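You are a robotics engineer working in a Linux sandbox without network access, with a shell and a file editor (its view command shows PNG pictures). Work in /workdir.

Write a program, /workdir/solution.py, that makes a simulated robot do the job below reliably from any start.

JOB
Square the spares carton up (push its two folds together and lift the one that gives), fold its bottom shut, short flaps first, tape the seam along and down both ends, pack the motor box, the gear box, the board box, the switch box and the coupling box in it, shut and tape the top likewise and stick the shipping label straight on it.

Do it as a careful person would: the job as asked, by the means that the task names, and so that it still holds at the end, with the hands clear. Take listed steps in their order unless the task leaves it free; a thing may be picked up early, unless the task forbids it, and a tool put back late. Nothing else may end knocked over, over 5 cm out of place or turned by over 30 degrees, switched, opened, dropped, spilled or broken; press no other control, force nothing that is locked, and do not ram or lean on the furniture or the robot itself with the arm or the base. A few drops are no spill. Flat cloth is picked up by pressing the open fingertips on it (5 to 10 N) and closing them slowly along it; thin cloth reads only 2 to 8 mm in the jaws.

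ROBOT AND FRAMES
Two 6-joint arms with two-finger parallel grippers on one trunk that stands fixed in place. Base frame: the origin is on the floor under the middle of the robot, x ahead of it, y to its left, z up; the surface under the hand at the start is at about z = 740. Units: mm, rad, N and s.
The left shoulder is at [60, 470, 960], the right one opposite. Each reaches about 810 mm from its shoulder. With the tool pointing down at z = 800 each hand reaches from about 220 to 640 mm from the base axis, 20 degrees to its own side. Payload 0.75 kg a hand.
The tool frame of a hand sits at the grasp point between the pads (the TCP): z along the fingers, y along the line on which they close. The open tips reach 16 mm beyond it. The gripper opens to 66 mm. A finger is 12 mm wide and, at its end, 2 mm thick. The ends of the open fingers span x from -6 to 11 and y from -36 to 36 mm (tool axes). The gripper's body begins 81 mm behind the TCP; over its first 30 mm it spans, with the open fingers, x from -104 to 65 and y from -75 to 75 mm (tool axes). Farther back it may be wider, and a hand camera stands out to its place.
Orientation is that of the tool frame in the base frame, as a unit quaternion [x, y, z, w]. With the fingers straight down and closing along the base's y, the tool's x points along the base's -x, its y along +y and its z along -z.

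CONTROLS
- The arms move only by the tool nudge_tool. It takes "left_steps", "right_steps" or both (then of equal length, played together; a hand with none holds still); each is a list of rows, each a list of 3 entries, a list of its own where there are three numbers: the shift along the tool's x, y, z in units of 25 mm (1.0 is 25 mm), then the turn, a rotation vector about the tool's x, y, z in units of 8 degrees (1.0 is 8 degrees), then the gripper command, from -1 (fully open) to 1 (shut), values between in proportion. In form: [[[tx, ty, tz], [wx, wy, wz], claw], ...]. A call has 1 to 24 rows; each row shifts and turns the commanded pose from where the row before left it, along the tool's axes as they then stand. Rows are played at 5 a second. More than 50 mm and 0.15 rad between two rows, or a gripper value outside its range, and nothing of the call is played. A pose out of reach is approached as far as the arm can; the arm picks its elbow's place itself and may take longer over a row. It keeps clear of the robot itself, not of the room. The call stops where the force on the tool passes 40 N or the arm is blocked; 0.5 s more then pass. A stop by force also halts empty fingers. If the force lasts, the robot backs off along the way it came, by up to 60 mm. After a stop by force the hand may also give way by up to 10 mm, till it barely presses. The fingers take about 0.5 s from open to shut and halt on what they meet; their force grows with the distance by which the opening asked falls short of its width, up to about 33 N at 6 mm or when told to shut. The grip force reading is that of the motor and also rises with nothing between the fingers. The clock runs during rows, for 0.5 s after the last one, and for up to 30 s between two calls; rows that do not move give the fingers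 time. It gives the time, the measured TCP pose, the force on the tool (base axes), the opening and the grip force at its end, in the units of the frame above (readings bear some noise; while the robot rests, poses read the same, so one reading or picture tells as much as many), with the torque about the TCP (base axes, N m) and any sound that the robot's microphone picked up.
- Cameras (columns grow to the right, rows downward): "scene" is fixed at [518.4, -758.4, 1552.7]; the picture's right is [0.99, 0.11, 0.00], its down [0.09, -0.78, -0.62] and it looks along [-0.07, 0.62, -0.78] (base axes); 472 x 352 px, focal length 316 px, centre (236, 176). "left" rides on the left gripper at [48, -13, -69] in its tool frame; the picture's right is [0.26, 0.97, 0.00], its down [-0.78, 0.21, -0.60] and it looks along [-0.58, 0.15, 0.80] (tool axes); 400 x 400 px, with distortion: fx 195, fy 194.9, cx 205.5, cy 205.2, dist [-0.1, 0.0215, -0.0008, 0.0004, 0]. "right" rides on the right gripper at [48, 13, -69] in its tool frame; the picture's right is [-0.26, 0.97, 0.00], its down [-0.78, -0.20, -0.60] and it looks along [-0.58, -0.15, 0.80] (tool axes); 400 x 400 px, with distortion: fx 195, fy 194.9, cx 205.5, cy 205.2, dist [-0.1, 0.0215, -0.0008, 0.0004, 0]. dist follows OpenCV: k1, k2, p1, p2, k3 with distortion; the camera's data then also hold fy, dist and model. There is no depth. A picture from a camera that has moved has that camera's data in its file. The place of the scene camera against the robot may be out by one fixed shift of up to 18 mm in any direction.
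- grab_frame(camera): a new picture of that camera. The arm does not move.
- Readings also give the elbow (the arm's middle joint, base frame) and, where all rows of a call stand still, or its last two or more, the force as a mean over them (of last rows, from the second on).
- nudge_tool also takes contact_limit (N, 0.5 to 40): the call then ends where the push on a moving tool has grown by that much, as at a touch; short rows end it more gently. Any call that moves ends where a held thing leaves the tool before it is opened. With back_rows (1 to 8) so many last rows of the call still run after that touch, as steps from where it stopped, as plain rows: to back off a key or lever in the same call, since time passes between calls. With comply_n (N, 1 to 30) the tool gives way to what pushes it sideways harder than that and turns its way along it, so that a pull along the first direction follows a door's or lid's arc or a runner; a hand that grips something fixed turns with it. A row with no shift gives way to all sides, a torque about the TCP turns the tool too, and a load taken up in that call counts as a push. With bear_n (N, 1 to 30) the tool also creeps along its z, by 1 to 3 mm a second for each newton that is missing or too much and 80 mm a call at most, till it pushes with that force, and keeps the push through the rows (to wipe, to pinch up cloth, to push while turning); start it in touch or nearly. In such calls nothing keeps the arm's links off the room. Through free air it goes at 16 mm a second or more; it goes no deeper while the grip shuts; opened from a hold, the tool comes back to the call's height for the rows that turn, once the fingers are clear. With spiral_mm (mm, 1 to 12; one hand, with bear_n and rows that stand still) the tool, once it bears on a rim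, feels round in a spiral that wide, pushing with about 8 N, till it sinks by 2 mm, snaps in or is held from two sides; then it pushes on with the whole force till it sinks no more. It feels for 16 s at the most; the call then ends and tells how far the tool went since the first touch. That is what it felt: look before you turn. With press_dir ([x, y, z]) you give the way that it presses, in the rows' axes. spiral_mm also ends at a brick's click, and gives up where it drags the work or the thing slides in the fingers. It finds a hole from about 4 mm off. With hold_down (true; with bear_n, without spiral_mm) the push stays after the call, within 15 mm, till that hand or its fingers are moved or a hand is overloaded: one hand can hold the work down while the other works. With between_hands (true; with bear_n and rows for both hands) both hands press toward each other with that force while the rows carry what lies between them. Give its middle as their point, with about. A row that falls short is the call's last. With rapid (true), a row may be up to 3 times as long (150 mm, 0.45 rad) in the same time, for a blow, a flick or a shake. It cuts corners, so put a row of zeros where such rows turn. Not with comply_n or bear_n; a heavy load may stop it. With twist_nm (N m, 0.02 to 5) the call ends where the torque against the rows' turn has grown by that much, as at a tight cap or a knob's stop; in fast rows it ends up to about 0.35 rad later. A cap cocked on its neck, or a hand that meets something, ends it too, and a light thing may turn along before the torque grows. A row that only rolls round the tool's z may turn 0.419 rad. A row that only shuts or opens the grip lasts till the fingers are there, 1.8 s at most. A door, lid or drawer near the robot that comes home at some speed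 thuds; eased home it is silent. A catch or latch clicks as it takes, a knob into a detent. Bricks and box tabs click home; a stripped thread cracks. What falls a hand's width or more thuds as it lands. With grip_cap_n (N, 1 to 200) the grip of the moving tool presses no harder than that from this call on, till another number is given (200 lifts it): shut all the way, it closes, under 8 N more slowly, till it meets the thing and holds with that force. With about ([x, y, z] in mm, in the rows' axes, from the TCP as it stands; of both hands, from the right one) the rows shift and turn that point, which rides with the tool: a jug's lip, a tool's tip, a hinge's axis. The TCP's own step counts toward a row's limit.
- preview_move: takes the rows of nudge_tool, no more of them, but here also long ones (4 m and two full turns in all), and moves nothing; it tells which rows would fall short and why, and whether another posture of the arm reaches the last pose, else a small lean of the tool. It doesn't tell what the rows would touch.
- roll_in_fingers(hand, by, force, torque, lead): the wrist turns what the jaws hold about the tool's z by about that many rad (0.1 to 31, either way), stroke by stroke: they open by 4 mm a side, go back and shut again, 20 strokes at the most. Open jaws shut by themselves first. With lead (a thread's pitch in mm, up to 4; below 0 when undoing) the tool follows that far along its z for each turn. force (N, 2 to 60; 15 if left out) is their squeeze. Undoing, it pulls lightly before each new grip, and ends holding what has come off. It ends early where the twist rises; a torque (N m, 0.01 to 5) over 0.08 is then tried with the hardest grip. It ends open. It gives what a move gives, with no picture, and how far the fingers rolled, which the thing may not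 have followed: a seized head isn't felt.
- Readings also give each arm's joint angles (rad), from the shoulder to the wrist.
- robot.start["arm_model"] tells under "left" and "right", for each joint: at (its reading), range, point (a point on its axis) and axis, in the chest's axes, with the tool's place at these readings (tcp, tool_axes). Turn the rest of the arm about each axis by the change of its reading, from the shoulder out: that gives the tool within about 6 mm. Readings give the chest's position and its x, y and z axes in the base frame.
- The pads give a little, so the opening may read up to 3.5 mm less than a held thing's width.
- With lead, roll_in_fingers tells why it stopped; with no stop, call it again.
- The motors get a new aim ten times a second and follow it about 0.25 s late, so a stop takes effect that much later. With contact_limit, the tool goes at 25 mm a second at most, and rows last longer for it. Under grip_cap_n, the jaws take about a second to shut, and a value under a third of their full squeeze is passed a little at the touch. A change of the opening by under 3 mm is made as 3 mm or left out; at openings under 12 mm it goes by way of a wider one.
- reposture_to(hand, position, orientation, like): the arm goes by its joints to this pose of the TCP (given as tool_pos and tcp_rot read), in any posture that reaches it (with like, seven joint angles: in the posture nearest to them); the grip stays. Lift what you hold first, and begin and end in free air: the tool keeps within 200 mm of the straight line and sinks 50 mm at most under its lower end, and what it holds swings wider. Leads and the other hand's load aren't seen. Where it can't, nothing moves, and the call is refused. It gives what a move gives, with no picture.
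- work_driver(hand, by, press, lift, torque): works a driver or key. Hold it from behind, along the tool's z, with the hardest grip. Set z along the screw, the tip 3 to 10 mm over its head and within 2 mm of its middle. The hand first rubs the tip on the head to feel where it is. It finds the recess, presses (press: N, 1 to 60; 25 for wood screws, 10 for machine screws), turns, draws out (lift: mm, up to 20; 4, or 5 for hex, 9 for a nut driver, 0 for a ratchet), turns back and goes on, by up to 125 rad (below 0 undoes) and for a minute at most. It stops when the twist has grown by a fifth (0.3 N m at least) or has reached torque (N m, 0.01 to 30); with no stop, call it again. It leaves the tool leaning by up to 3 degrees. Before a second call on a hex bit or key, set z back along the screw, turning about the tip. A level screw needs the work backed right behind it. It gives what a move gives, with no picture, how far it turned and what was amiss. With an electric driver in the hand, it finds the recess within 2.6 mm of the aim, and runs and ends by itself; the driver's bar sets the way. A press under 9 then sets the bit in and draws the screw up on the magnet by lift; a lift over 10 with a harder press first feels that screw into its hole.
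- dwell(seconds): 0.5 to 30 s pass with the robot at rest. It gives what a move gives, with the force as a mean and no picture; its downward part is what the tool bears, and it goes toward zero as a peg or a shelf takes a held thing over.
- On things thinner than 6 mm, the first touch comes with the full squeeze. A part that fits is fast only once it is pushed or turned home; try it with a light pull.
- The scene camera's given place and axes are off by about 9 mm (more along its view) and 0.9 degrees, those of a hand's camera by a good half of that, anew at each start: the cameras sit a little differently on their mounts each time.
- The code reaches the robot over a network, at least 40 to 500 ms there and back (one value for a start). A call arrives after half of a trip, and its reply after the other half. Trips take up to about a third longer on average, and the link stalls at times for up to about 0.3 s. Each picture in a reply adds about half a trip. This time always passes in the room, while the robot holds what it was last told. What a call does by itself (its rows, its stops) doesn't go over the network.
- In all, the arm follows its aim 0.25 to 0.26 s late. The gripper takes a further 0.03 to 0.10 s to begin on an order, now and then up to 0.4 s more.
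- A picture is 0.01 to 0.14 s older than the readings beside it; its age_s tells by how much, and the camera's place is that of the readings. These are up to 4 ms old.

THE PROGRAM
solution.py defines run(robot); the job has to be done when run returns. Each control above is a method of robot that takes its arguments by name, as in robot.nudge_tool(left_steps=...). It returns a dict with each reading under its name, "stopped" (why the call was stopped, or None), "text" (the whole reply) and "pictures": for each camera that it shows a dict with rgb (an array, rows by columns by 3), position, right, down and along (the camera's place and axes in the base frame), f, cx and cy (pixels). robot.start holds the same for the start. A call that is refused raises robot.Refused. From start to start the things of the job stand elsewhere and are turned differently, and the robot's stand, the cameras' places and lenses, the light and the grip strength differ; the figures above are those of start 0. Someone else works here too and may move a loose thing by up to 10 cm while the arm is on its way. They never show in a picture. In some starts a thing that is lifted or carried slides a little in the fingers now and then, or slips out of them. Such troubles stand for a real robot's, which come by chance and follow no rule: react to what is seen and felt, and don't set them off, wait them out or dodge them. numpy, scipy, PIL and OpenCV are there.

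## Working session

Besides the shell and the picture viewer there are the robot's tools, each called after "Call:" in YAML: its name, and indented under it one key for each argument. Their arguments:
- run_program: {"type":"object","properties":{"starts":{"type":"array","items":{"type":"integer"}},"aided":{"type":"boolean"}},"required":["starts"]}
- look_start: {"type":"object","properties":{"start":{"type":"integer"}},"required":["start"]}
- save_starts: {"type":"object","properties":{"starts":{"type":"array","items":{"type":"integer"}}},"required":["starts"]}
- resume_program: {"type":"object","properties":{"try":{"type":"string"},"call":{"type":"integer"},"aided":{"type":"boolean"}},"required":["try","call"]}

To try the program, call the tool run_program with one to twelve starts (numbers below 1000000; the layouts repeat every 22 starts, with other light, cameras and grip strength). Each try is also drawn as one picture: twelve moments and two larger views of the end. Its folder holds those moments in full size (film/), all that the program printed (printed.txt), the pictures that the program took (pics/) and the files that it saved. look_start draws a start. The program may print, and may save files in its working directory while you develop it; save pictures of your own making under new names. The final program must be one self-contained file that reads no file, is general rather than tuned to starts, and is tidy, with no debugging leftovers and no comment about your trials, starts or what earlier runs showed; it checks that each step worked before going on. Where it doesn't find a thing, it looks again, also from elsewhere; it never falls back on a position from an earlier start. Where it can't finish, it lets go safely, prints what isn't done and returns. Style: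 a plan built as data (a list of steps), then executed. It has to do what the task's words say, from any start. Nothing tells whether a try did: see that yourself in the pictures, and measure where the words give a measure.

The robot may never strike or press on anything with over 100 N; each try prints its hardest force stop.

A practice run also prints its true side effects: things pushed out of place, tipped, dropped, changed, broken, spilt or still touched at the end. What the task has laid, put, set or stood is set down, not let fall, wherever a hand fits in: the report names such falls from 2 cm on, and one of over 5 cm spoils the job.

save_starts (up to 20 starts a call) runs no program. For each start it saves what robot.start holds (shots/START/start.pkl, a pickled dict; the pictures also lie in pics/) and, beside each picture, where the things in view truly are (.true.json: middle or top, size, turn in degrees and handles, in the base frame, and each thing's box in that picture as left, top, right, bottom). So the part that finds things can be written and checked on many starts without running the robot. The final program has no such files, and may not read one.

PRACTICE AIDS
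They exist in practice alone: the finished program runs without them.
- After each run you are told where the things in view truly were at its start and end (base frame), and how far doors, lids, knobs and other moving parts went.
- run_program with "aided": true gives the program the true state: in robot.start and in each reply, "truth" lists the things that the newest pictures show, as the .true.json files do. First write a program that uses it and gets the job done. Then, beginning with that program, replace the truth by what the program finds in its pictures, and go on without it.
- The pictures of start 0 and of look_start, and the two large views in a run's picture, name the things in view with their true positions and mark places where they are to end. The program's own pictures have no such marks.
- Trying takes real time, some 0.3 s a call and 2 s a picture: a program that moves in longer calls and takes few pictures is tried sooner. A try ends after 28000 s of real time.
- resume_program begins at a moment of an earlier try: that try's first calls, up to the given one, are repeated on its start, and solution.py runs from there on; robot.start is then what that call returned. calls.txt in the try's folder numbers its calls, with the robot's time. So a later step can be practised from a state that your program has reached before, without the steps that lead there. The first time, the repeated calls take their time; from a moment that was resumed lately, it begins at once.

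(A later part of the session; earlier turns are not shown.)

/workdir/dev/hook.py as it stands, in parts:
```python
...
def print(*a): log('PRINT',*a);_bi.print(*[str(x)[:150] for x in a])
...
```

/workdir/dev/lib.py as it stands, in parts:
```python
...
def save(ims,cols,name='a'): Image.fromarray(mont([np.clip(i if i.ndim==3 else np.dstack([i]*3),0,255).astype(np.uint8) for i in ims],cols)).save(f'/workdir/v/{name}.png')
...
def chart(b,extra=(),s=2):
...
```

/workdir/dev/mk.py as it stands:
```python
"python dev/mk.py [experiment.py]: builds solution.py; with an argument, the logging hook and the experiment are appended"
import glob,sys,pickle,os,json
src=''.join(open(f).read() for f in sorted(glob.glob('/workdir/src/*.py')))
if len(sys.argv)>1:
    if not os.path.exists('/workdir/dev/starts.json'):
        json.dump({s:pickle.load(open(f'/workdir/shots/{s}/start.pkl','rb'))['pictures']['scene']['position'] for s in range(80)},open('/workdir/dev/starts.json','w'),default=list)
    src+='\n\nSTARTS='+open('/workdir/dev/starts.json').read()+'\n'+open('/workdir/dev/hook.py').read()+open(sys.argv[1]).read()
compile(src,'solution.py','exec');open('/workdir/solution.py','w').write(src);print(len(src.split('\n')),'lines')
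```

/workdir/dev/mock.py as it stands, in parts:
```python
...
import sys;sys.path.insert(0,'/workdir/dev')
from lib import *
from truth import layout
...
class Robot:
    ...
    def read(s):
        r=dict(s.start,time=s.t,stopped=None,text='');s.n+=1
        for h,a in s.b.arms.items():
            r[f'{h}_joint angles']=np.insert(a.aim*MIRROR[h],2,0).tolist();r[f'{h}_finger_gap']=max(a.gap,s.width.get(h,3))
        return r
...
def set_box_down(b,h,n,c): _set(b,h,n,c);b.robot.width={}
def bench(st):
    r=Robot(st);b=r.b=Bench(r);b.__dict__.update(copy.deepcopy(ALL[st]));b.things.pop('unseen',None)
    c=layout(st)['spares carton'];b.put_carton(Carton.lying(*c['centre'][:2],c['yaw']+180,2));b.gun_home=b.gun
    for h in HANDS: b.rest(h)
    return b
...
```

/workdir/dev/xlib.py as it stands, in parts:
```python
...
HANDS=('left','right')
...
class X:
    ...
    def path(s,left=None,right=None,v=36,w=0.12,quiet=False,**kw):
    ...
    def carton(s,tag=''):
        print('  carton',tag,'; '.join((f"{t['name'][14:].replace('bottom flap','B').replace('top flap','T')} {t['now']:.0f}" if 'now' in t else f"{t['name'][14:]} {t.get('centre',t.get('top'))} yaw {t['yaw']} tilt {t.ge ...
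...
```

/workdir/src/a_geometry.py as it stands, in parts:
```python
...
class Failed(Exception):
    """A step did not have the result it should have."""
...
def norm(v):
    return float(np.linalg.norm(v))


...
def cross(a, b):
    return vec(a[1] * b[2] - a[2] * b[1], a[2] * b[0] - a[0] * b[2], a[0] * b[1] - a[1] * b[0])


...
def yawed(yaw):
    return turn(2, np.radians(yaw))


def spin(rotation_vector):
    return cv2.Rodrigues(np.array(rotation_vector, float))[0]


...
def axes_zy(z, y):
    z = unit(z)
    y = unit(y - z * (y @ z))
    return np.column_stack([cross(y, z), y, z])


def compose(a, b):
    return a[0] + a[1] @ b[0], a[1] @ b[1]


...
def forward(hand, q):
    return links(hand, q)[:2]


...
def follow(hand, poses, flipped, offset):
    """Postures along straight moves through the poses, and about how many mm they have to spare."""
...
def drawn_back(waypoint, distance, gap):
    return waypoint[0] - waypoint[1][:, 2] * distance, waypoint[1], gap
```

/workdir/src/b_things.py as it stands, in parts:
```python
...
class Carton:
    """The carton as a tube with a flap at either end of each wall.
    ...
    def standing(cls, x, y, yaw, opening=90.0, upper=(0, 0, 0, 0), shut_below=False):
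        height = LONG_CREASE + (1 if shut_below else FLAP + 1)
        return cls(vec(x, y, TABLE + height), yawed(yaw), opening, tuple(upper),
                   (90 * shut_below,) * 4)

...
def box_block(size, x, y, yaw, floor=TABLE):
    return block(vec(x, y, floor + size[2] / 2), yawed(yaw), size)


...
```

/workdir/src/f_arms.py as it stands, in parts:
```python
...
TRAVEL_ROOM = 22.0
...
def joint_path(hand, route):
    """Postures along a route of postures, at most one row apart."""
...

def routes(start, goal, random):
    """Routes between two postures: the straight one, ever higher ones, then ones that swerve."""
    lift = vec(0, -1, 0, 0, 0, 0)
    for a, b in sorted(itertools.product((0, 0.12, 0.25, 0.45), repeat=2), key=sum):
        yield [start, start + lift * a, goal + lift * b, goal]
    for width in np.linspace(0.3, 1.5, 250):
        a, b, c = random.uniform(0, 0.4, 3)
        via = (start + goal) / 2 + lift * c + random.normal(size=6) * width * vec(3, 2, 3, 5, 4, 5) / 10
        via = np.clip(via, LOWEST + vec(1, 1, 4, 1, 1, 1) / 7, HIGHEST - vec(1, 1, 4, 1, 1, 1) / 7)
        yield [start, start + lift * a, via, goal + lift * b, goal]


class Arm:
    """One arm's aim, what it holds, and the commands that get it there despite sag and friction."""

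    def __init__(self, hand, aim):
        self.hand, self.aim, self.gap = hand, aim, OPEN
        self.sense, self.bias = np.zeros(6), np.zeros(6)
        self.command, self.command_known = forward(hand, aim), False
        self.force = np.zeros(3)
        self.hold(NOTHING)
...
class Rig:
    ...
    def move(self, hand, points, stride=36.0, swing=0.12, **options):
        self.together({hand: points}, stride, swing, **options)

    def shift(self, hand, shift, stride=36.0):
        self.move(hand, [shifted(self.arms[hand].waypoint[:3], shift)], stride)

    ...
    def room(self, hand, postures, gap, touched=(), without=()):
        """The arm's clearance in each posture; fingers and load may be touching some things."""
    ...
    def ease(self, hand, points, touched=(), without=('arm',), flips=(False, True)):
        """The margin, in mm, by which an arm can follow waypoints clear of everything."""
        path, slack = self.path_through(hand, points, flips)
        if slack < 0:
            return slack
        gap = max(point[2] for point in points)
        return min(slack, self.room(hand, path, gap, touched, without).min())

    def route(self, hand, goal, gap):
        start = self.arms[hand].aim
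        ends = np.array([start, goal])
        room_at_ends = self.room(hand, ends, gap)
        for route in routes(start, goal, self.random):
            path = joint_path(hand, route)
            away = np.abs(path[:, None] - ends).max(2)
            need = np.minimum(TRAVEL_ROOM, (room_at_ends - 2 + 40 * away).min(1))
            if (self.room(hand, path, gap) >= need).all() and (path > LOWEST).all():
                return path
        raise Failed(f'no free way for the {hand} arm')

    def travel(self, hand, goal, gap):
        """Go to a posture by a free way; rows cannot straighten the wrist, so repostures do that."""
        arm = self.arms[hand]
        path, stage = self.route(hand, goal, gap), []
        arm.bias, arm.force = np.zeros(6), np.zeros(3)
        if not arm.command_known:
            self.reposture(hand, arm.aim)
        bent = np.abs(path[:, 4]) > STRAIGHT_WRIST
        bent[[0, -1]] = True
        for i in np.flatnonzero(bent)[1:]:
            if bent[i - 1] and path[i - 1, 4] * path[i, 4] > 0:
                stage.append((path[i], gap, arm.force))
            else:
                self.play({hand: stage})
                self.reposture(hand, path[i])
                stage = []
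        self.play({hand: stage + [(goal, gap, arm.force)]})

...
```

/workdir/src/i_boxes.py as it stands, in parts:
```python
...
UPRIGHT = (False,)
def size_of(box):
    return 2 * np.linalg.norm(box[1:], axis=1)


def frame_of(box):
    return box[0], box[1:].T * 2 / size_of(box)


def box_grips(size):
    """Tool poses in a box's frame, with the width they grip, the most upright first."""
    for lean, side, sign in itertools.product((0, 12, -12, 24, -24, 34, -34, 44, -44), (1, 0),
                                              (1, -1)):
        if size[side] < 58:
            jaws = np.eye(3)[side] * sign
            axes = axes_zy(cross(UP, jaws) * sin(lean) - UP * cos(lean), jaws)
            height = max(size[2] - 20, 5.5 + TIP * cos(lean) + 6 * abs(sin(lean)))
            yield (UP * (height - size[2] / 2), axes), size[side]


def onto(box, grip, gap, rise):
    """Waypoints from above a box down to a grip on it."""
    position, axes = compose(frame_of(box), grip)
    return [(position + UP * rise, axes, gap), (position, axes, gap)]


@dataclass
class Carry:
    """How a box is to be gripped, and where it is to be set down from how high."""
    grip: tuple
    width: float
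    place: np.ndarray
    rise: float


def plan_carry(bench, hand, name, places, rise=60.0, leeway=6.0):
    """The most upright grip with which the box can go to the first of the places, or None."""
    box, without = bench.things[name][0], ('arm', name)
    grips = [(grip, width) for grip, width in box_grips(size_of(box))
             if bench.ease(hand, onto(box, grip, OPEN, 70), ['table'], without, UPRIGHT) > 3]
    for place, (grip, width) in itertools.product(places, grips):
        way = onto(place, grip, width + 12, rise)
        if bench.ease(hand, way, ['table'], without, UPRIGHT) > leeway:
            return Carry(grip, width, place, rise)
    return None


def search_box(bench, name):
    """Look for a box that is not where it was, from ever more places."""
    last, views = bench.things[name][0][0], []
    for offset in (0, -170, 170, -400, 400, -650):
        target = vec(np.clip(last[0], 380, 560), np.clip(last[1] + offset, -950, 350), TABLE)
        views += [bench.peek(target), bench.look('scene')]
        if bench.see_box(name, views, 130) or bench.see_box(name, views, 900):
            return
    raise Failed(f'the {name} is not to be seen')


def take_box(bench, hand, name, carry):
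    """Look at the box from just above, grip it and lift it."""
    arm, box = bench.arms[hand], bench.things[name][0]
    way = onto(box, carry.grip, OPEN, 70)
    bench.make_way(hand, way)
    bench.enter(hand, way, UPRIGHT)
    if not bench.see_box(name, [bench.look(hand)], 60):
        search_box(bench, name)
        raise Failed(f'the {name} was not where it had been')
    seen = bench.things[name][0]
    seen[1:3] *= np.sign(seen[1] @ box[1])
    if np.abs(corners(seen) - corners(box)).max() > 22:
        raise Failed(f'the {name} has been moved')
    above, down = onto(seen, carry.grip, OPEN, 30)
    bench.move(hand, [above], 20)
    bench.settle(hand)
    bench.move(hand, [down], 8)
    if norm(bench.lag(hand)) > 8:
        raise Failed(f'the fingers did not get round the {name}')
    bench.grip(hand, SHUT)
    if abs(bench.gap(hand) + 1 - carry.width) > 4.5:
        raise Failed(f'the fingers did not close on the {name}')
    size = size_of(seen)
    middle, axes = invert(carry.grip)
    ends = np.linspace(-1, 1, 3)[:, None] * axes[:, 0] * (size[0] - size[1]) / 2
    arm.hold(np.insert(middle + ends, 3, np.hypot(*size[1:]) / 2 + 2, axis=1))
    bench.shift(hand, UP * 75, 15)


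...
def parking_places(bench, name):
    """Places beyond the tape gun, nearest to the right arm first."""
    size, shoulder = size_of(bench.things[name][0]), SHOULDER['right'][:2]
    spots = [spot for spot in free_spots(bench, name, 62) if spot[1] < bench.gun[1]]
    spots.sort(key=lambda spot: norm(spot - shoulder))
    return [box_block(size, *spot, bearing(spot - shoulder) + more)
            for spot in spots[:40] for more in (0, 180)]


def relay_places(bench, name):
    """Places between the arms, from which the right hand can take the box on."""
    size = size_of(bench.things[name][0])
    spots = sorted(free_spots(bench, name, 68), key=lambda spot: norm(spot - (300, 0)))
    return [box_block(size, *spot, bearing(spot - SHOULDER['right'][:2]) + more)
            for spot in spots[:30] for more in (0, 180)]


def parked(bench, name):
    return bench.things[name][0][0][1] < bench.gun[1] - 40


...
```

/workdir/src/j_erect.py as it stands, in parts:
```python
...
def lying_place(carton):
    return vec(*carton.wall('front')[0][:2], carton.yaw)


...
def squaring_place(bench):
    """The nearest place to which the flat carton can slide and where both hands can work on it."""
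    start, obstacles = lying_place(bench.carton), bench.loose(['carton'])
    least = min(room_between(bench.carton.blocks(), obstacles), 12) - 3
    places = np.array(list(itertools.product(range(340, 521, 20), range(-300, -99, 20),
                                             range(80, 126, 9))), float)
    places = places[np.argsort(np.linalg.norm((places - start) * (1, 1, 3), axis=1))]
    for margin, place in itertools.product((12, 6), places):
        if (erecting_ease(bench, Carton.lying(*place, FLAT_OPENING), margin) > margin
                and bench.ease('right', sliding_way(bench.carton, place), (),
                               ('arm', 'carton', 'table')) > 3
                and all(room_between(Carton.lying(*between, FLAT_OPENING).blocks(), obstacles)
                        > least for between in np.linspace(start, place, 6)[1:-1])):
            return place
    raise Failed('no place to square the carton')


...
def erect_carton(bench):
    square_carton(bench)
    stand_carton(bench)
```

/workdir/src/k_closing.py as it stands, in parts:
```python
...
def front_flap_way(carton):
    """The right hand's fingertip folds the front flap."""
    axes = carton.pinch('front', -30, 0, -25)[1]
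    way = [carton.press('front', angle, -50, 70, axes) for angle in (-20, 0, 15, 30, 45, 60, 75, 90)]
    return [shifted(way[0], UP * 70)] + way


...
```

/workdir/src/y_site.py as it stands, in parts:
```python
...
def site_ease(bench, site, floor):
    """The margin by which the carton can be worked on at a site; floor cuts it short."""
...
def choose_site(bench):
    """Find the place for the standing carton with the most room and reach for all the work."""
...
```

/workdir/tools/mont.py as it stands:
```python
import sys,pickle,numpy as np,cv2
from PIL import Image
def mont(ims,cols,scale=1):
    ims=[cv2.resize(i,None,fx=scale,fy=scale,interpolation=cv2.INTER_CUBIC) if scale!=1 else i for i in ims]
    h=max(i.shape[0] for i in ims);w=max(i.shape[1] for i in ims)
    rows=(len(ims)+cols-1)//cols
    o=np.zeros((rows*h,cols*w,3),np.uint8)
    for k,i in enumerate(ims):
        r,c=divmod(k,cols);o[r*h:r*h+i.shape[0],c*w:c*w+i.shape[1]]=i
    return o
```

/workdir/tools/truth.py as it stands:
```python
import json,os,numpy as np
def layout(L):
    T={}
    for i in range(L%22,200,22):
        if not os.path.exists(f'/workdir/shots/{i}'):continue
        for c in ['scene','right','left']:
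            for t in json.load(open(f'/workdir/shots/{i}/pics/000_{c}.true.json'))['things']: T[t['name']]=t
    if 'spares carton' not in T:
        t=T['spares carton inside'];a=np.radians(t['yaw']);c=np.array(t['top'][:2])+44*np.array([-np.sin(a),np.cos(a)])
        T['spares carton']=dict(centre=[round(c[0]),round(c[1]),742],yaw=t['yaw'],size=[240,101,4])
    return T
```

```bash
cd /workdir; python - <<'E'
s=open('dev/mock.py').read()
s=s.replace("from lib import *","import lib\nfrom lib import *")
s=s.replace("def bench(st):","lib.take_box,lib.set_box_down=take_box,set_box_down\ndef bench(st):")
open('dev/mock.py','w').write(s)
E
sed -i 's/for margin, place in itertools.product((12, 6), places)/for margin, place in itertools.product((12, 6, 3), places)/' src/j_erect.py
time python dev/mock.py
```

```text
0 park_ 26/0 park_ 32/0 park_ 33/0 park_ 57/0 park_ 56/0 choos 0/4 FAILED square the carton and stand it up: no free way for the left arm erect_carton:188 stand_carton:172 enter:257 travel:237 route:232 | total 254 calls 119 rep 2
2 park_ 26/0 park_ 28/0 park_ 54/0 park_ 54/0 park_ 32/0 choos 0/4 erect 56/0 shut_ 61/0 | total 320 calls 149 rep 2
   command 58 off left
   command 55 off left
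5 park_ 26/0 park_ 31/0 park_ 33/0 park_ 55/0 park_ 56/0 choos 0/5 FAILED square the carton and stand it up: no free way for the left arm erect_carton:188 stand_carton:172 enter:257 travel:237 route:232 | total 251 calls 120 rep 2
10 park_ 25/0 park_ 32/0 park_ 32/0 park_ 65/0 park_ 60/0 choos 0/5 FAILED square the carton and stand it up: no free way for the left arm erect_carton:188 stand_carton:172 enter:257 travel:237 route:232 | total 264 calls 121 rep 2
12 park_ 25/0 park_ 26/0 park_ 31/0 park_ 36/0 FAILED clear the boxes off the work place: out of reach: board box park_box:170 | total 128 calls 61 rep 2
15 park_ 29/0 park_ 54/0 park_ 56/0 park_ 58/0 FAILED clear the boxes off the work place: out of reach: board box park_box:170 | total 207 calls 106 rep 2
16 park_ 28/0 park_ 29/0 park_ 54/0 park_ 52/0 FAILED clear the boxes off the work place: out of reach: switch box park_box:170 | total 173 calls 88 rep 2
21 park_ 25/0 park_ 28/0 park_ 30/0 park_ 32/0 park_ 58/0 choos 0/5 FAILED square the carton and stand it up: no free way for the left arm erect_carton:188 stand_carton:172 enter:257 travel:237 route:232 | total 225 calls 105 rep 2
real	0m36.755s
user	0m35.815s
sys	0m1.152s
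```

```bash
cd /workdir; cat > /tmp/t7.py <<'E'
import sys;sys.path.insert(0,'/workdir/dev')
from mock import *
ims=[]
for st in (12,15,16,0):
    b=bench(st);print(st,'gun',b.gun,{n[:4]:b.things[n][0][0][:2].round().tolist() for n in BOXES});ims.append(chart(b,s=1))
    for step in PLAN[2:7]:
        try: step.action(b,*step.arguments)
        except Failed as e:
            print(e)
            for n in BOXES:
                if not parked(b,n):
                    box=b.things[n][0];print(n,len(parking_places(b,n)),len(relay_places(b,n)),[round(max(b.ease(h, onto(box, g, OPEN, 70), ['table'], ('arm',n), UPRIGHT) for g,w in box_grips(size_of(box)))) for h in HANDS])
            break
    print({n[:4]:b.things[n][0][0][:2].round().tolist() for n in BOXES})
    ims.append(chart(b,s=1))
save(ims,2)
E
python /tmp/t7.py
```

```text
12 gun [ 477.5 -744.1   11. ] {'moto': [425.0, 12.0], 'gear': [322.0, -181.0], 'boar': [563.0, -172.0], 'swit': [355.0, 150.0], 'coup': [434.0, -145.0]}
out of reach: board box
board box 80 60 [-83, 11]
{'moto': [330.0, -1020.0], 'gear': [330.0, -915.0], 'boar': [563.0, -172.0], 'swit': [525.0, -885.0], 'coup': [420.0, -885.0]}
15 gun [ 461.8 -592.4   10.1] {'moto': [477.0, 219.0], 'gear': [378.0, 189.0], 'boar': [559.0, -47.0], 'swit': [472.0, 102.0], 'coup': [338.0, 76.0]}
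out of reach: board box
board box 80 60 [-2, -54]
{'moto': [420.0, -840.0], 'gear': [315.0, -840.0], 'boar': [559.0, -47.0], 'swit': [420.0, -735.0], 'coup': [315.0, -735.0]}
16 gun [ 577.1 -547.5   10.1] {'moto': [431.0, 79.0], 'gear': [446.0, 277.0], 'boar': [572.0, 138.0], 'swit': [677.0, -176.0], 'coup': [546.0, 38.0]}
out of reach: switch box
switch box 80 60 [-179, -9]
{'moto': [420.0, -690.0], 'gear': [555.0, -795.0], 'boar': [540.0, -690.0], 'swit': [677.0, -176.0], 'coup': [450.0, -810.0]}
0 gun [ 527.3 -645.    12. ] {'moto': [378.0, -38.0], 'gear': [442.0, 107.0], 'boar': [503.0, -23.0], 'swit': [378.0, 202.0], 'coup': [594.0, -153.0]}
{'moto': [375.0, -795.0], 'gear': [510.0, -885.0], 'boar': [405.0, -915.0], 'swit': [600.0, -780.0], 'coup': [495.0, -780.0]}
```

View /workdir/v/a.png

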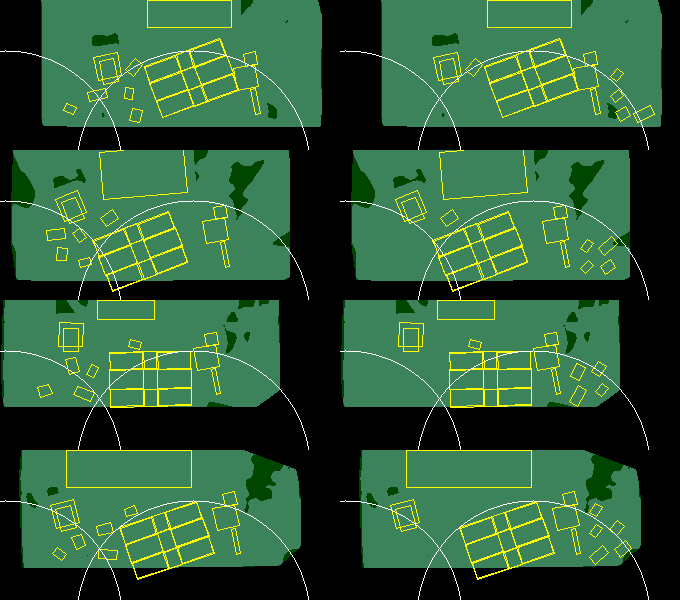

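```bash
cd /workdir; cat > /tmp/t8.py <<'E'
import sys;sys.path.insert(0,'/workdir/dev')
from lib import *
from truth import layout
def best(box,leans,yaws,cants,hand):
    size=size_of(box);o=-999
    for lean,side,yw,ct in itertools.product(leans,(1,0),yaws,cants):
        if size[side]>58: continue
        jaws=np.eye(3)[side];ax=yawed(yw)@spin(cross(UP,jaws)*np.radians(ct))@axes_zy(cross(UP,jaws)*sin(lean)-UP*cos(lean),jaws)
        p,a=compose(frame_of(box),(UP*(20-size[2]/2),ax))
        o=max(o,min(REACH-norm(p+UP*h-a[:,2]*HAND_LENGTH-SHOULDER[hand]) for h in (0,70)))
    return o
for L in range(22):
    T=layout(L);out=[]
    for n,(c,size) in BOXES.items():
        t=T[n];box=box_block(size,*t['centre'][:2],t['yaw'])
        r=[[round(best(box,l,y,c,h)) for h in HANDS] for l,y,c in(((0,44,-44),(0,),(0,)),((0,54,-54),(0,),(0,)),((0,54,-54),(0,),(0,10,-10)),((0,54,-54),(0,10,-10),(0,10,-10)))]
        if max(r[0])<25: out.append(f'{n[:5]} {np.round(t["centre"][:2])} {r}')
    print(L,*out,sep=' ; ')
E
python /tmp/t8.py
```

```text
0
1
2
3 ; board [620. -61.] [[-123, 9], [-119, 22], [-100, 36], [-75, 51]]
4 ; gear  [ 658. -118.] [[-102, -73], [-82, -74], [-82, -54], [-81, -27]]
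5
6
7
8
9
10
11
12
13
14 ; board [502. -97.] [[16, 17], [36, 17], [37, 52], [37, 52]]
15 ; board [570. -48.] [[7, -66], [26, -66], [29, -31], [29, -26]]
16 ; switc [ 673. -172.] [[-173, 12], [-157, 22], [-145, 38], [-135, 55]]
17
18 ; board [590. -50.] [[-63, 6], [-55, 14], [-37, 31], [-17, 51]]
19 ; board [602. -54.] [[-46, -1], [-32, 8], [-19, 25], [-6, 45]]
20
21
```

```bash
cd /workdir; python - <<'E'
s=open('src/i_boxes.py').read()
old=s[s.index("def box_grips"):s.index("def search_box")]
new='''def box_grips(size):
    """Tool poses in a box's frame, with the width they grip: easy and upright ones first."""
    leans = (0, 12, -12, 24, -24, 34, -34, 44, -44, 54, -54)
    for tight, lean, side, sign in itertools.product((False, True), leans, (1, 0), (1, -1)):
        if size[side] < OPEN - 3 and (size[side] > OPEN - 8) == tight:
            jaws = np.eye(3)[side] * sign
            axes = axes_zy(cross(UP, jaws) * sin(lean) - UP * cos(lean), jaws)
            height = max(size[2] - 20, 5.5 + TIP * cos(lean) + 6 * abs(sin(lean)))
            yield (UP * (height - size[2] / 2), axes), size[side]


def onto(box, grip, gap, rise, cant=0.0):
    """Waypoints from above a box down to a grip on it; cant tips the jaws' line."""
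    position, axes = compose(frame_of(box), grip)
    axes = spin(cross(axes[:, 1], UP) * np.radians(cant)) @ axes
    position = position + UP * abs(cant) * 0.35
    return [(position + UP * rise, axes, gap), (position, axes, gap)]


@dataclass
class Carry:
    """How a box is to be gripped, and where it is to be set down from how high."""
    grip: tuple
    width: float
    cant: float
    place: np.ndarray
    rise: float


def plan_carry(bench, hand, name, places, rise=60.0, leeway=6.0):
    """The most upright grip with which the box can go to the first of the places, or None."""
    box, without = bench.things[name][0], ('arm', name)
    for cants in ((0,), (10, -10)):
        grips = [(grip, width, cant) for grip, width in box_grips(size_of(box)) for cant in cants
                 if bench.ease(hand, onto(box, grip, OPEN, 70, cant), ['table'], without, UPRIGHT) > 4]
        for (grip, width, cant), place in itertools.product(grips, places):
            way = onto(place, grip, min(OPEN, width + 12), rise)
            if bench.ease(hand, way, ['table'], without, UPRIGHT) > leeway:
                return Carry(grip, width, cant, place, rise)
    return None


'''
s=s.replace(old,new)
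s=s.replace("way = onto(box, carry.grip, OPEN, 70)","way = onto(box, carry.grip, OPEN, 70, carry.cant)").replace("onto(seen, carry.grip, OPEN, 30)","onto(seen, carry.grip, OPEN, 30, carry.cant)")
s=s.replace("for spot in spots[:40] for more in (0, 180)]","for spot in spots[:40] for more in (0, 180, 90, 270)]")
open('src/i_boxes.py','w').write(s)
E
cat > /tmp/t9.py <<'E'
import sys;sys.path.insert(0,'/workdir/dev')
from mock import *
np.set_printoptions(precision=2)
r0=Rig.route
def route(s,hand,goal,gap):
    try: return r0(s,hand,goal,gap)
    except Failed:
        a=s.arms[hand].aim;print(hand,a,goal,forward(hand,a)[0],forward(hand,goal)[0],forward(hand,goal)[1][:,2])
        for w in ([],['arm'],['carton'],['arm','carton']): print(w,s.room(hand,np.array([a,goal]),gap,(),w))
        print(s.room(hand,joint_path(hand,[a,goal]),gap).round());raise
Rig.route=route
for st in (0,5,10,21):
    b=bench(st)
    for n in BOXES: del b.things[n]
    try: choose_site(b);erect_carton(b);print(st,'ok')
    except Failed as e: print(st,e,lying_place(b.carton))
E
python /tmp/t9.py
```

```text
left [-0.79  0.73  1.37 -0.9   0.56 -0.26] [-1.41  0.75  1.66  2.36  1.   -1.08] [432.83 -26.68 850.4 ] [ 276.49 -111.32  916.  ] [ 0.72 -0.69 -0.  ]
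[] [34.87 17.94]
['arm'] [34.87 17.94]
['carton'] [74.29 17.94]
['arm', 'carton'] [74.29 17.94]
[35. 40. 47. 38. 29. 22. 18. 16. 15. 10.  8.  8. 11. 15. 22. 30. 37. 31. 31. 39. 53. 39. 23.  8. 18.]
0 no free way for the left arm [ 460. -220.   98.]
   command 58 off left
   command 55 off left
left [-0.71  0.75  1.33 -0.93  0.74 -0.09] [-1.32  0.62  1.94  2.68  1.05 -1.33] [443.41  -4.81 850.4 ] [275.75 -63.95 916.  ] [ 0.6 -0.8 -0. ]
[] [34.87 18.66]
['arm'] [34.87 18.66]
['carton'] [74.29 25.66]
['arm', 'carton'] [74.29 25.66]
[35. 43. 44. 33. 24. 17. 14. 13.  8.  5.  4.  6. 10. 16. 24. 34. 44. 55. 46. 38. 33. 37. 49. 47. 27.  9. 19.]
5 no free way for the left arm [ 440. -200.   89.]
left [-0.79  0.73  1.37 -0.9   0.56 -0.26] [-1.41  0.75  1.66  2.36  1.   -1.08] [432.83 -26.68 850.4 ] [ 276.49 -111.32  916.  ] [ 0.72 -0.69 -0.  ]
[] [34.87 17.94]
['arm'] [34.87 17.94]
['carton'] [74.29 17.94]
['arm', 'carton'] [74.29 17.94]
[35. 40. 47. 38. 29. 22. 18. 16. 15. 10.  8.  8. 11. 15. 22. 30. 37. 31. 31. 39. 53. 39. 23.  8. 18.]
10 no free way for the left arm [ 460. -220.   98.]
left [-0.79  0.73  1.37 -0.9   0.56 -0.26] [-1.41  0.75  1.66  2.36  1.   -1.08] [432.83 -26.68 850.4 ] [ 276.49 -111.32  916.  ] [ 0.72 -0.69 -0.  ]
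[] [34.87 17.94]
['arm'] [34.87 17.94]
['carton'] [74.29 17.94]
['arm', 'carton'] [74.29 17.94]
[35. 40. 47. 38. 29. 22. 18. 16. 15. 10.  8.  8. 11. 15. 22. 30. 37. 31. 31. 39. 53. 39. 23.  8. 18.]
21 no free way for the left arm [ 460. -220.   98.]
```

```bash
cd /workdir; python - <<'E'
s=open('src/f_arms.py').read()
old=s[s.index("def routes("):s.index("class Arm:")]
s=s.replace(old,'')
old=s[s.index("    def route(self"):s.index("    def travel(self")]
new='''    def route(self, hand, goal, gap):
        """Postures of a free way: the straight one, ever higher ones, then ones that swerve."""
        ends = np.array([self.arms[hand].aim, goal])
        room_at_ends = self.room(hand, ends, gap)
        lift, inset = vec(0, -1, 0, 0, 0, 0), vec(1, 1, 3, 1, 1, 1) / 10
        lifts = sorted(itertools.product((0, 0.12, 0.25, 0.45), repeat=2), key=sum)
        least, best_vias, best_path = np.inf, None, None
        for attempt in range(400):
            if attempt < len(lifts):
                vias = np.linspace(*(ends + np.outer(lifts[attempt], lift)), 3)
            else:
                swerve = self.random.normal(size=(3, 6)) * vec(3, 2, 3, 5, 4, 5) * [[1], [3], [1]]
                vias = np.clip(best_vias + swerve * self.random.uniform(0.05, 0.5) / 10,
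                               LOWEST + inset, HIGHEST - inset)
            path = joint_path(hand, [ends[0], *vias, goal])
            away = np.abs(path[:, None] - ends).max(2)
            need = np.minimum(TRAVEL_ROOM, (room_at_ends - 2 + 40 * away).min(1))
            lack = (need - self.room(hand, path, gap)).max() + 100 * (path < LOWEST).any()
            if lack <= 0:
                return path
            if lack + len(path) / 10 < least:
                least, best_vias, best_path = lack + len(path) / 10, vias, path
        if least - len(best_path) / 10 > TRAVEL_ROOM / 2:
            raise Failed(f'no free way for the {hand} arm')
        return best_path

'''
s=s.replace(old,new)
open('src/f_arms.py','w').write(s)
E
time python dev/mock.py
```

```text
0 park_ 26/0 park_ 32/0 park_ 32/0 park_ 35/0 park_ 57/0 choos 0/4 erect 71/1 shut_ 62/0 | total 327 calls 140 rep 2
2 park_ 25/0 park_ 33/0 park_ 37/0 park_ 57/0 park_ 53/0 choos 0/4 erect 55/0 shut_ 61/0 | total 330 calls 149 rep 2
   command 58 off left
   command 55 off left
5 park_ 24/0 park_ 31/0 park_ 33/0 park_ 55/0 park_ 56/0 choos 0/5 erect 71/0 shut_ 61/0 | total 343 calls 154 rep 2
10 park_ 25/0 park_ 32/0 park_ 32/0 park_ 34/0 park_ 35/0 choos 0/4 erect 73/1 shut_ 61/0 | total 301 calls 127 rep 2
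12 park_ 24/0 park_ 26/0 park_ 30/0 park_ 36/0 park_ 57/0 choos 0/3 erect 68/8 shut_ 61/0 | total 312 calls 137 rep 2
15 park_ 27/0 park_ 40/0 park_ 60/0 park_ 57/0 park_ 57/0 choos 0/4 erect 68/2 shut_ 61/0 | total 380 calls 169 rep 2
   command 64 off left
   command 63 off left
   command 56 off right
16 park_ 27/0 park_ 33/0 park_ 30/0 park_ 53/0 park_ 53/0 choos 0/4 erect 59/0 FAILED fold the bottom shut: the right arm cannot follow its way shut_flaps:96 move:163 together:154 | total 310 calls 141 rep 2
21 park_ 24/0 park_ 29/0 park_ 30/0 park_ 30/0 park_ 34/0 choos 0/5 erect 74/1 shut_ 63/0 | total 294 calls 126 rep 2
real	0m54.518s
user	0m53.935s
sys	0m0.800s
```

```bash
cd /workdir; sed -n 96p src/k_closing.py; cat > /tmp/t10.py <<'E'
import sys;sys.path.insert(0,'/workdir/dev')
from mock import *
np.set_printoptions(precision=2)
b=bench(16)
for n in BOXES: del b.things[n]
choose_site(b);print(b.site,site_ease(b,b.site,-999))
w=front_flap_way(Carton.standing(*b.site))
for f in (0,1):
    p,s=follow('right',w,f,b.calibration.offset['right']);print(s,p[[0,3,6,-1]])
E
python /tmp/t10.py; cat > dev/x1.py <<'E'
SNAP|={'shut_flaps','square_carton','stand_carton','slide_carton'}
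E
cat dev/p; cat src/e_survey.py
```

```text
    bench.move('right', [drawn_back(bench.arms['right'].pose, 60, SHUT)], 15)
[ 507.71 -165.97  124.07] 15.822369082943371
127.49451628300994 [[0.19 0.   1.66 0.64 1.24 0.91]
 [0.19 0.05 1.84 0.71 1.06 0.75]
 [0.25 0.22 1.62 0.68 1.07 0.84]
 [0.28 0.39 1.57 0.72 0.96 0.77]]
104.85815818518947 [[ 0.19  0.    1.66 -2.5  -1.24 -2.23]
 [ 0.19  0.05  1.84 -2.44 -1.06 -2.39]
 [ 0.25  0.22  1.62 -2.46 -1.07 -2.3 ]
 [ 0.28  0.39  1.57 -2.42 -0.96 -2.37]]
#!/bin/bash
d=$(ls -d /workdir/runs/${1}* | tail -1); echo $d; grep -v '^STATE' $d/log.txt | cut -c1-${2:-260}


# ------------------------------------------------------------------ survey

CELL = 5.0
GRID = np.stack(np.meshgrid(np.arange(150, 900, CELL), np.arange(-1200, 700, CELL),
                            indexing='ij'), axis=-1)


def top_view(views, colour, height):
    """Map of how much a colour is seen at each GRID cell, at a height over the table."""
    total, weight = np.zeros(GRID.shape[:2]), np.full(GRID.shape[:2], 0.02)
    for view in views:
        rays = vec(*GRID[0, 0], TABLE + height) - view.pose[0]
        lens = np.array([[view.focal, 0, view.middle[0]], [0, view.focal, view.middle[1]],
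                         [0, 0, 1]])
        warp = lens @ view.pose[1].T @ np.column_stack([(0, CELL, 0), (CELL, 0, 0), rays])
        shown, seen = (cv2.warpPerspective(image.astype(np.float32), warp, GRID.shape[1::-1],
                                           flags=cv2.INTER_LINEAR | cv2.WARP_INVERSE_MAP)
                       for image in (view.hidden == 0, view.colour(colour)))
        x, y = GRID[:, :1, 0] - view.pose[0][0], GRID[:1, :, 1] - view.pose[0][1]
        distance = np.sqrt(x * x + y * y + rays[2] ** 2)
        ahead = view.pose[1][0, 2] * x + view.pose[1][1, 2] * y + view.pose[1][2, 2] * rays[2] > 0
        trust = np.maximum(-rays[2] / distance - 0.25, 0) * 500 / distance * (shown > 0.99) * ahead
        total += trust * seen
        weight += trust
    return total / weight


def smooth(chart, width):
    return cv2.GaussianBlur(chart, (0, 0), width / CELL / 3)


def peak(chart):
    index = np.unravel_index(chart.argmax(), chart.shape)
    return GRID[index], chart[index]


def cells_near(blocks, distance):
    """Mask of the cells within a distance of the blocks' footprints."""
    mask = np.ones(GRID.shape[:2], np.uint8)
    for points in corners(blocks):
        cells = np.rint((points[:, :2] - GRID[0, 0]) / CELL).astype(np.int32)
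        cv2.fillConvexPoly(mask, cv2.convexHull(cells[:, ::-1].copy()), 0)
    return cv2.distanceTransform(mask, cv2.DIST_L2, 5) * CELL <= distance


def cell_value(chart, points):
    index = (np.asarray(points)[..., :2] - GRID[0, 0]) / CELL
    return map_coordinates(chart, np.moveaxis(np.atleast_2d(index), -1, 0), float, 1)


def largest_patch(mask):
    _, labels, stats, _ = cv2.connectedComponentsWithStats(mask.astype(np.uint8))
    return labels == 1 + stats[1:, cv2.CC_STAT_AREA].argmax() if mask.any() else mask


def table_depth(bare):
    """How far each cell lies inside the table's edge (below 0: outside it)."""
    patch = cv2.morphologyEx((bare > 0.55).astype(np.uint8), cv2.MORPH_OPEN, np.ones((8, 8)))
    if patch.sum() * CELL ** 2 < 1e5:
        raise Failed('the table is not in view')
    top = np.zeros(patch.shape, np.uint8)
    cv2.fillConvexPoly(top, cv2.convexHull(cv2.findNonZero(patch)), 1)
    return (cv2.distanceTransform(top, cv2.DIST_L2, 5)
            - cv2.distanceTransform(1 - top, cv2.DIST_L2, 5)) * CELL


def best_views(views, point, count):
    """The views that show a point unhidden, from nearest and from most steeply above."""
    def merit(view):
        ray = view.pose[0] - point
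        around = view.project(point + 35 * np.array([heading(a) for a in range(0, 360, 45)]))
        shown = (view.sample(view.hidden, around, 1) == 0).mean()
        return shown ** 3 * view.focal * ray[2] / (ray @ ray)
    return [view for view in sorted(views, key=merit, reverse=True)[:count] if merit(view) > 0.03]


def find_flat_carton(views):
    patch = largest_patch((top_view(views, 'card', 10) > 0.5) & (GRID[..., 0] < 720))
    if patch.sum() * CELL ** 2 < 2e4:
        raise Failed('no flat carton in view')
    guess = np.r_[GRID[patch].mean(0) + (0, WIDTH / 2), 90]
    match = locate(flat_carton, guess, (45, 45, 18), [Sight.of(view, 'card') for view in views])
    if not match.good(0.4, 40):
        raise Failed('the flat carton does not show clearly')
    return match.values


def find_gun(views, allowed):
    """The lying tape gun's x, y and yaw, or None."""
    red = top_view(views, 'red', 50) * allowed
    ring = smooth(top_view(views, 'tape', 50), 130)
    hub, strength = peak(smooth(red, 60) * ring)
    views = best_views(views, vec(*hub, TABLE + 50), 2)
    if strength < 0.03 or not views:
        return None
    yaw = max(range(0, 360, 5), key=lambda a: cell_value(
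        red, [hub - heading(a + 10)[:2] * r for r in range(80, 190, 10)]).sum())
    guess = np.r_[hub - (yawed(yaw) @ ROLL)[:2], yaw]
    match = locate(lambda v: gun_red_parts(gun_lying(*v)), guess, (10, 10, 6),
                   [Sight.of(view, 'red') for view in views])
    return match.values if match.good(0.5, 30) else None


def find_label(views, allowed):
    """The label's x, y and yaw on its feeder, or None."""
    dark = top_view(views, 'dark', 65) * allowed
    centre, strength = peak(smooth(top_view(views, 'white', FEEDER_SIZE[2]) * allowed, 70)
                            * smooth(dark, 150))
    views = best_views(views, vec(*centre, TABLE + FEEDER_SIZE[2]), 2)
    if strength < 0.03 or not views:
        return None
    match = locate(lambda v: [corners(label_block(*v))], np.r_[centre, 0], (10, 10, 20),
                   [Sight.of(view, 'white') for view in views])
    return match.values if match.good(0.5, 25) else None


def find_leaflet(views, bare):
    """A block round the leaflet that stands at the back of the table, in a list."""
    white = (smooth(top_view(views, 'white', 0), 90) > 0.3) & (bare < 0.15) & (GRID[..., 0] > 550)
    patch = largest_patch(cv2.morphologyEx(white.astype(np.uint8), cv2.MORPH_OPEN, np.ones((9, 9))))
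    if patch.sum() * CELL ** 2 < 1.5e4:
        return []
    centre, size, angle = cv2.minAreaRect(GRID[patch].astype(np.float32))
    return [box_block(size + (270,), *centre, angle)]


def box_sight(view, colour):
    other = np.max([view.colour(name) for name in ('table', 'card', 'blue', 'yellow', 'green', 'red')
                    if name != colour], axis=0)
    inside = np.maximum(view.colour(colour), view.colour('pale') * (1 - other))
    inside = cv2.morphologyEx(inside, cv2.MORPH_CLOSE, np.ones((5, 5)))
    return Sight(view, inside, 1 - inside)


def find_box(name, views, allowed, any_way_up=False):
    """A box's block, or None."""
    colour, size = BOXES[name]
    chart = smooth(top_view(views, colour, size[2] * 0.8) * allowed, 40)
    chart *= ramp(smooth(top_view(views, 'table', size[2] / 2), 25), 0.7, 0.1)
    chart *= ramp(smooth(top_view(views, 'table', 0), 200), 0, 0.35)
    sizes = [size] + any_way_up * [(size[0], size[2], size[1]), (size[1], size[2], size[0])]
    for _ in range(3):
        centre, strength = peak(chart)
        near = best_views(views, vec(*centre, TABLE + size[2]), 2)
        if strength < 0.15 or not near:
            return None
        sights, found = [box_sight(view, colour) for view in near], []
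        for s in sizes:
            match = locate(lambda v: [corners(box_block(s, *v))], np.r_[centre, 0], (9, 9, 60),
                           sights)
            if match.good(0.55, 18):
                found.append((match.agreeing / match.total, box_block(s, *match.values)))
        if found:
            return max(found, key=lambda f: f[0])[1]
        chart[np.linalg.norm(GRID - centre, axis=2) < 45] = 0
    return None
```

```bash
cd /workdir; python - <<'E'
s=open('src/k_closing.py').read()
s=s.replace("    bench.move('right', [drawn_back(bench.arms['right'].pose, 60, SHUT)], 15)\n","    bench.shift('right', bench.carton.axes @ vec(0, 8, 60), 15)\n")
open('src/k_closing.py','w').write(s)
E
python dev/mock.py 16; python dev/mk.py dev/x1.py
```

```text
   command 64 off left
   command 63 off left
   command 56 off right
16 park_ 27/0 park_ 33/0 park_ 30/0 park_ 53/0 park_ 53/0 choos 0/4 erect 59/1 shut_ 63/0 | total 328 calls 148 rep 2
2133 lines
```

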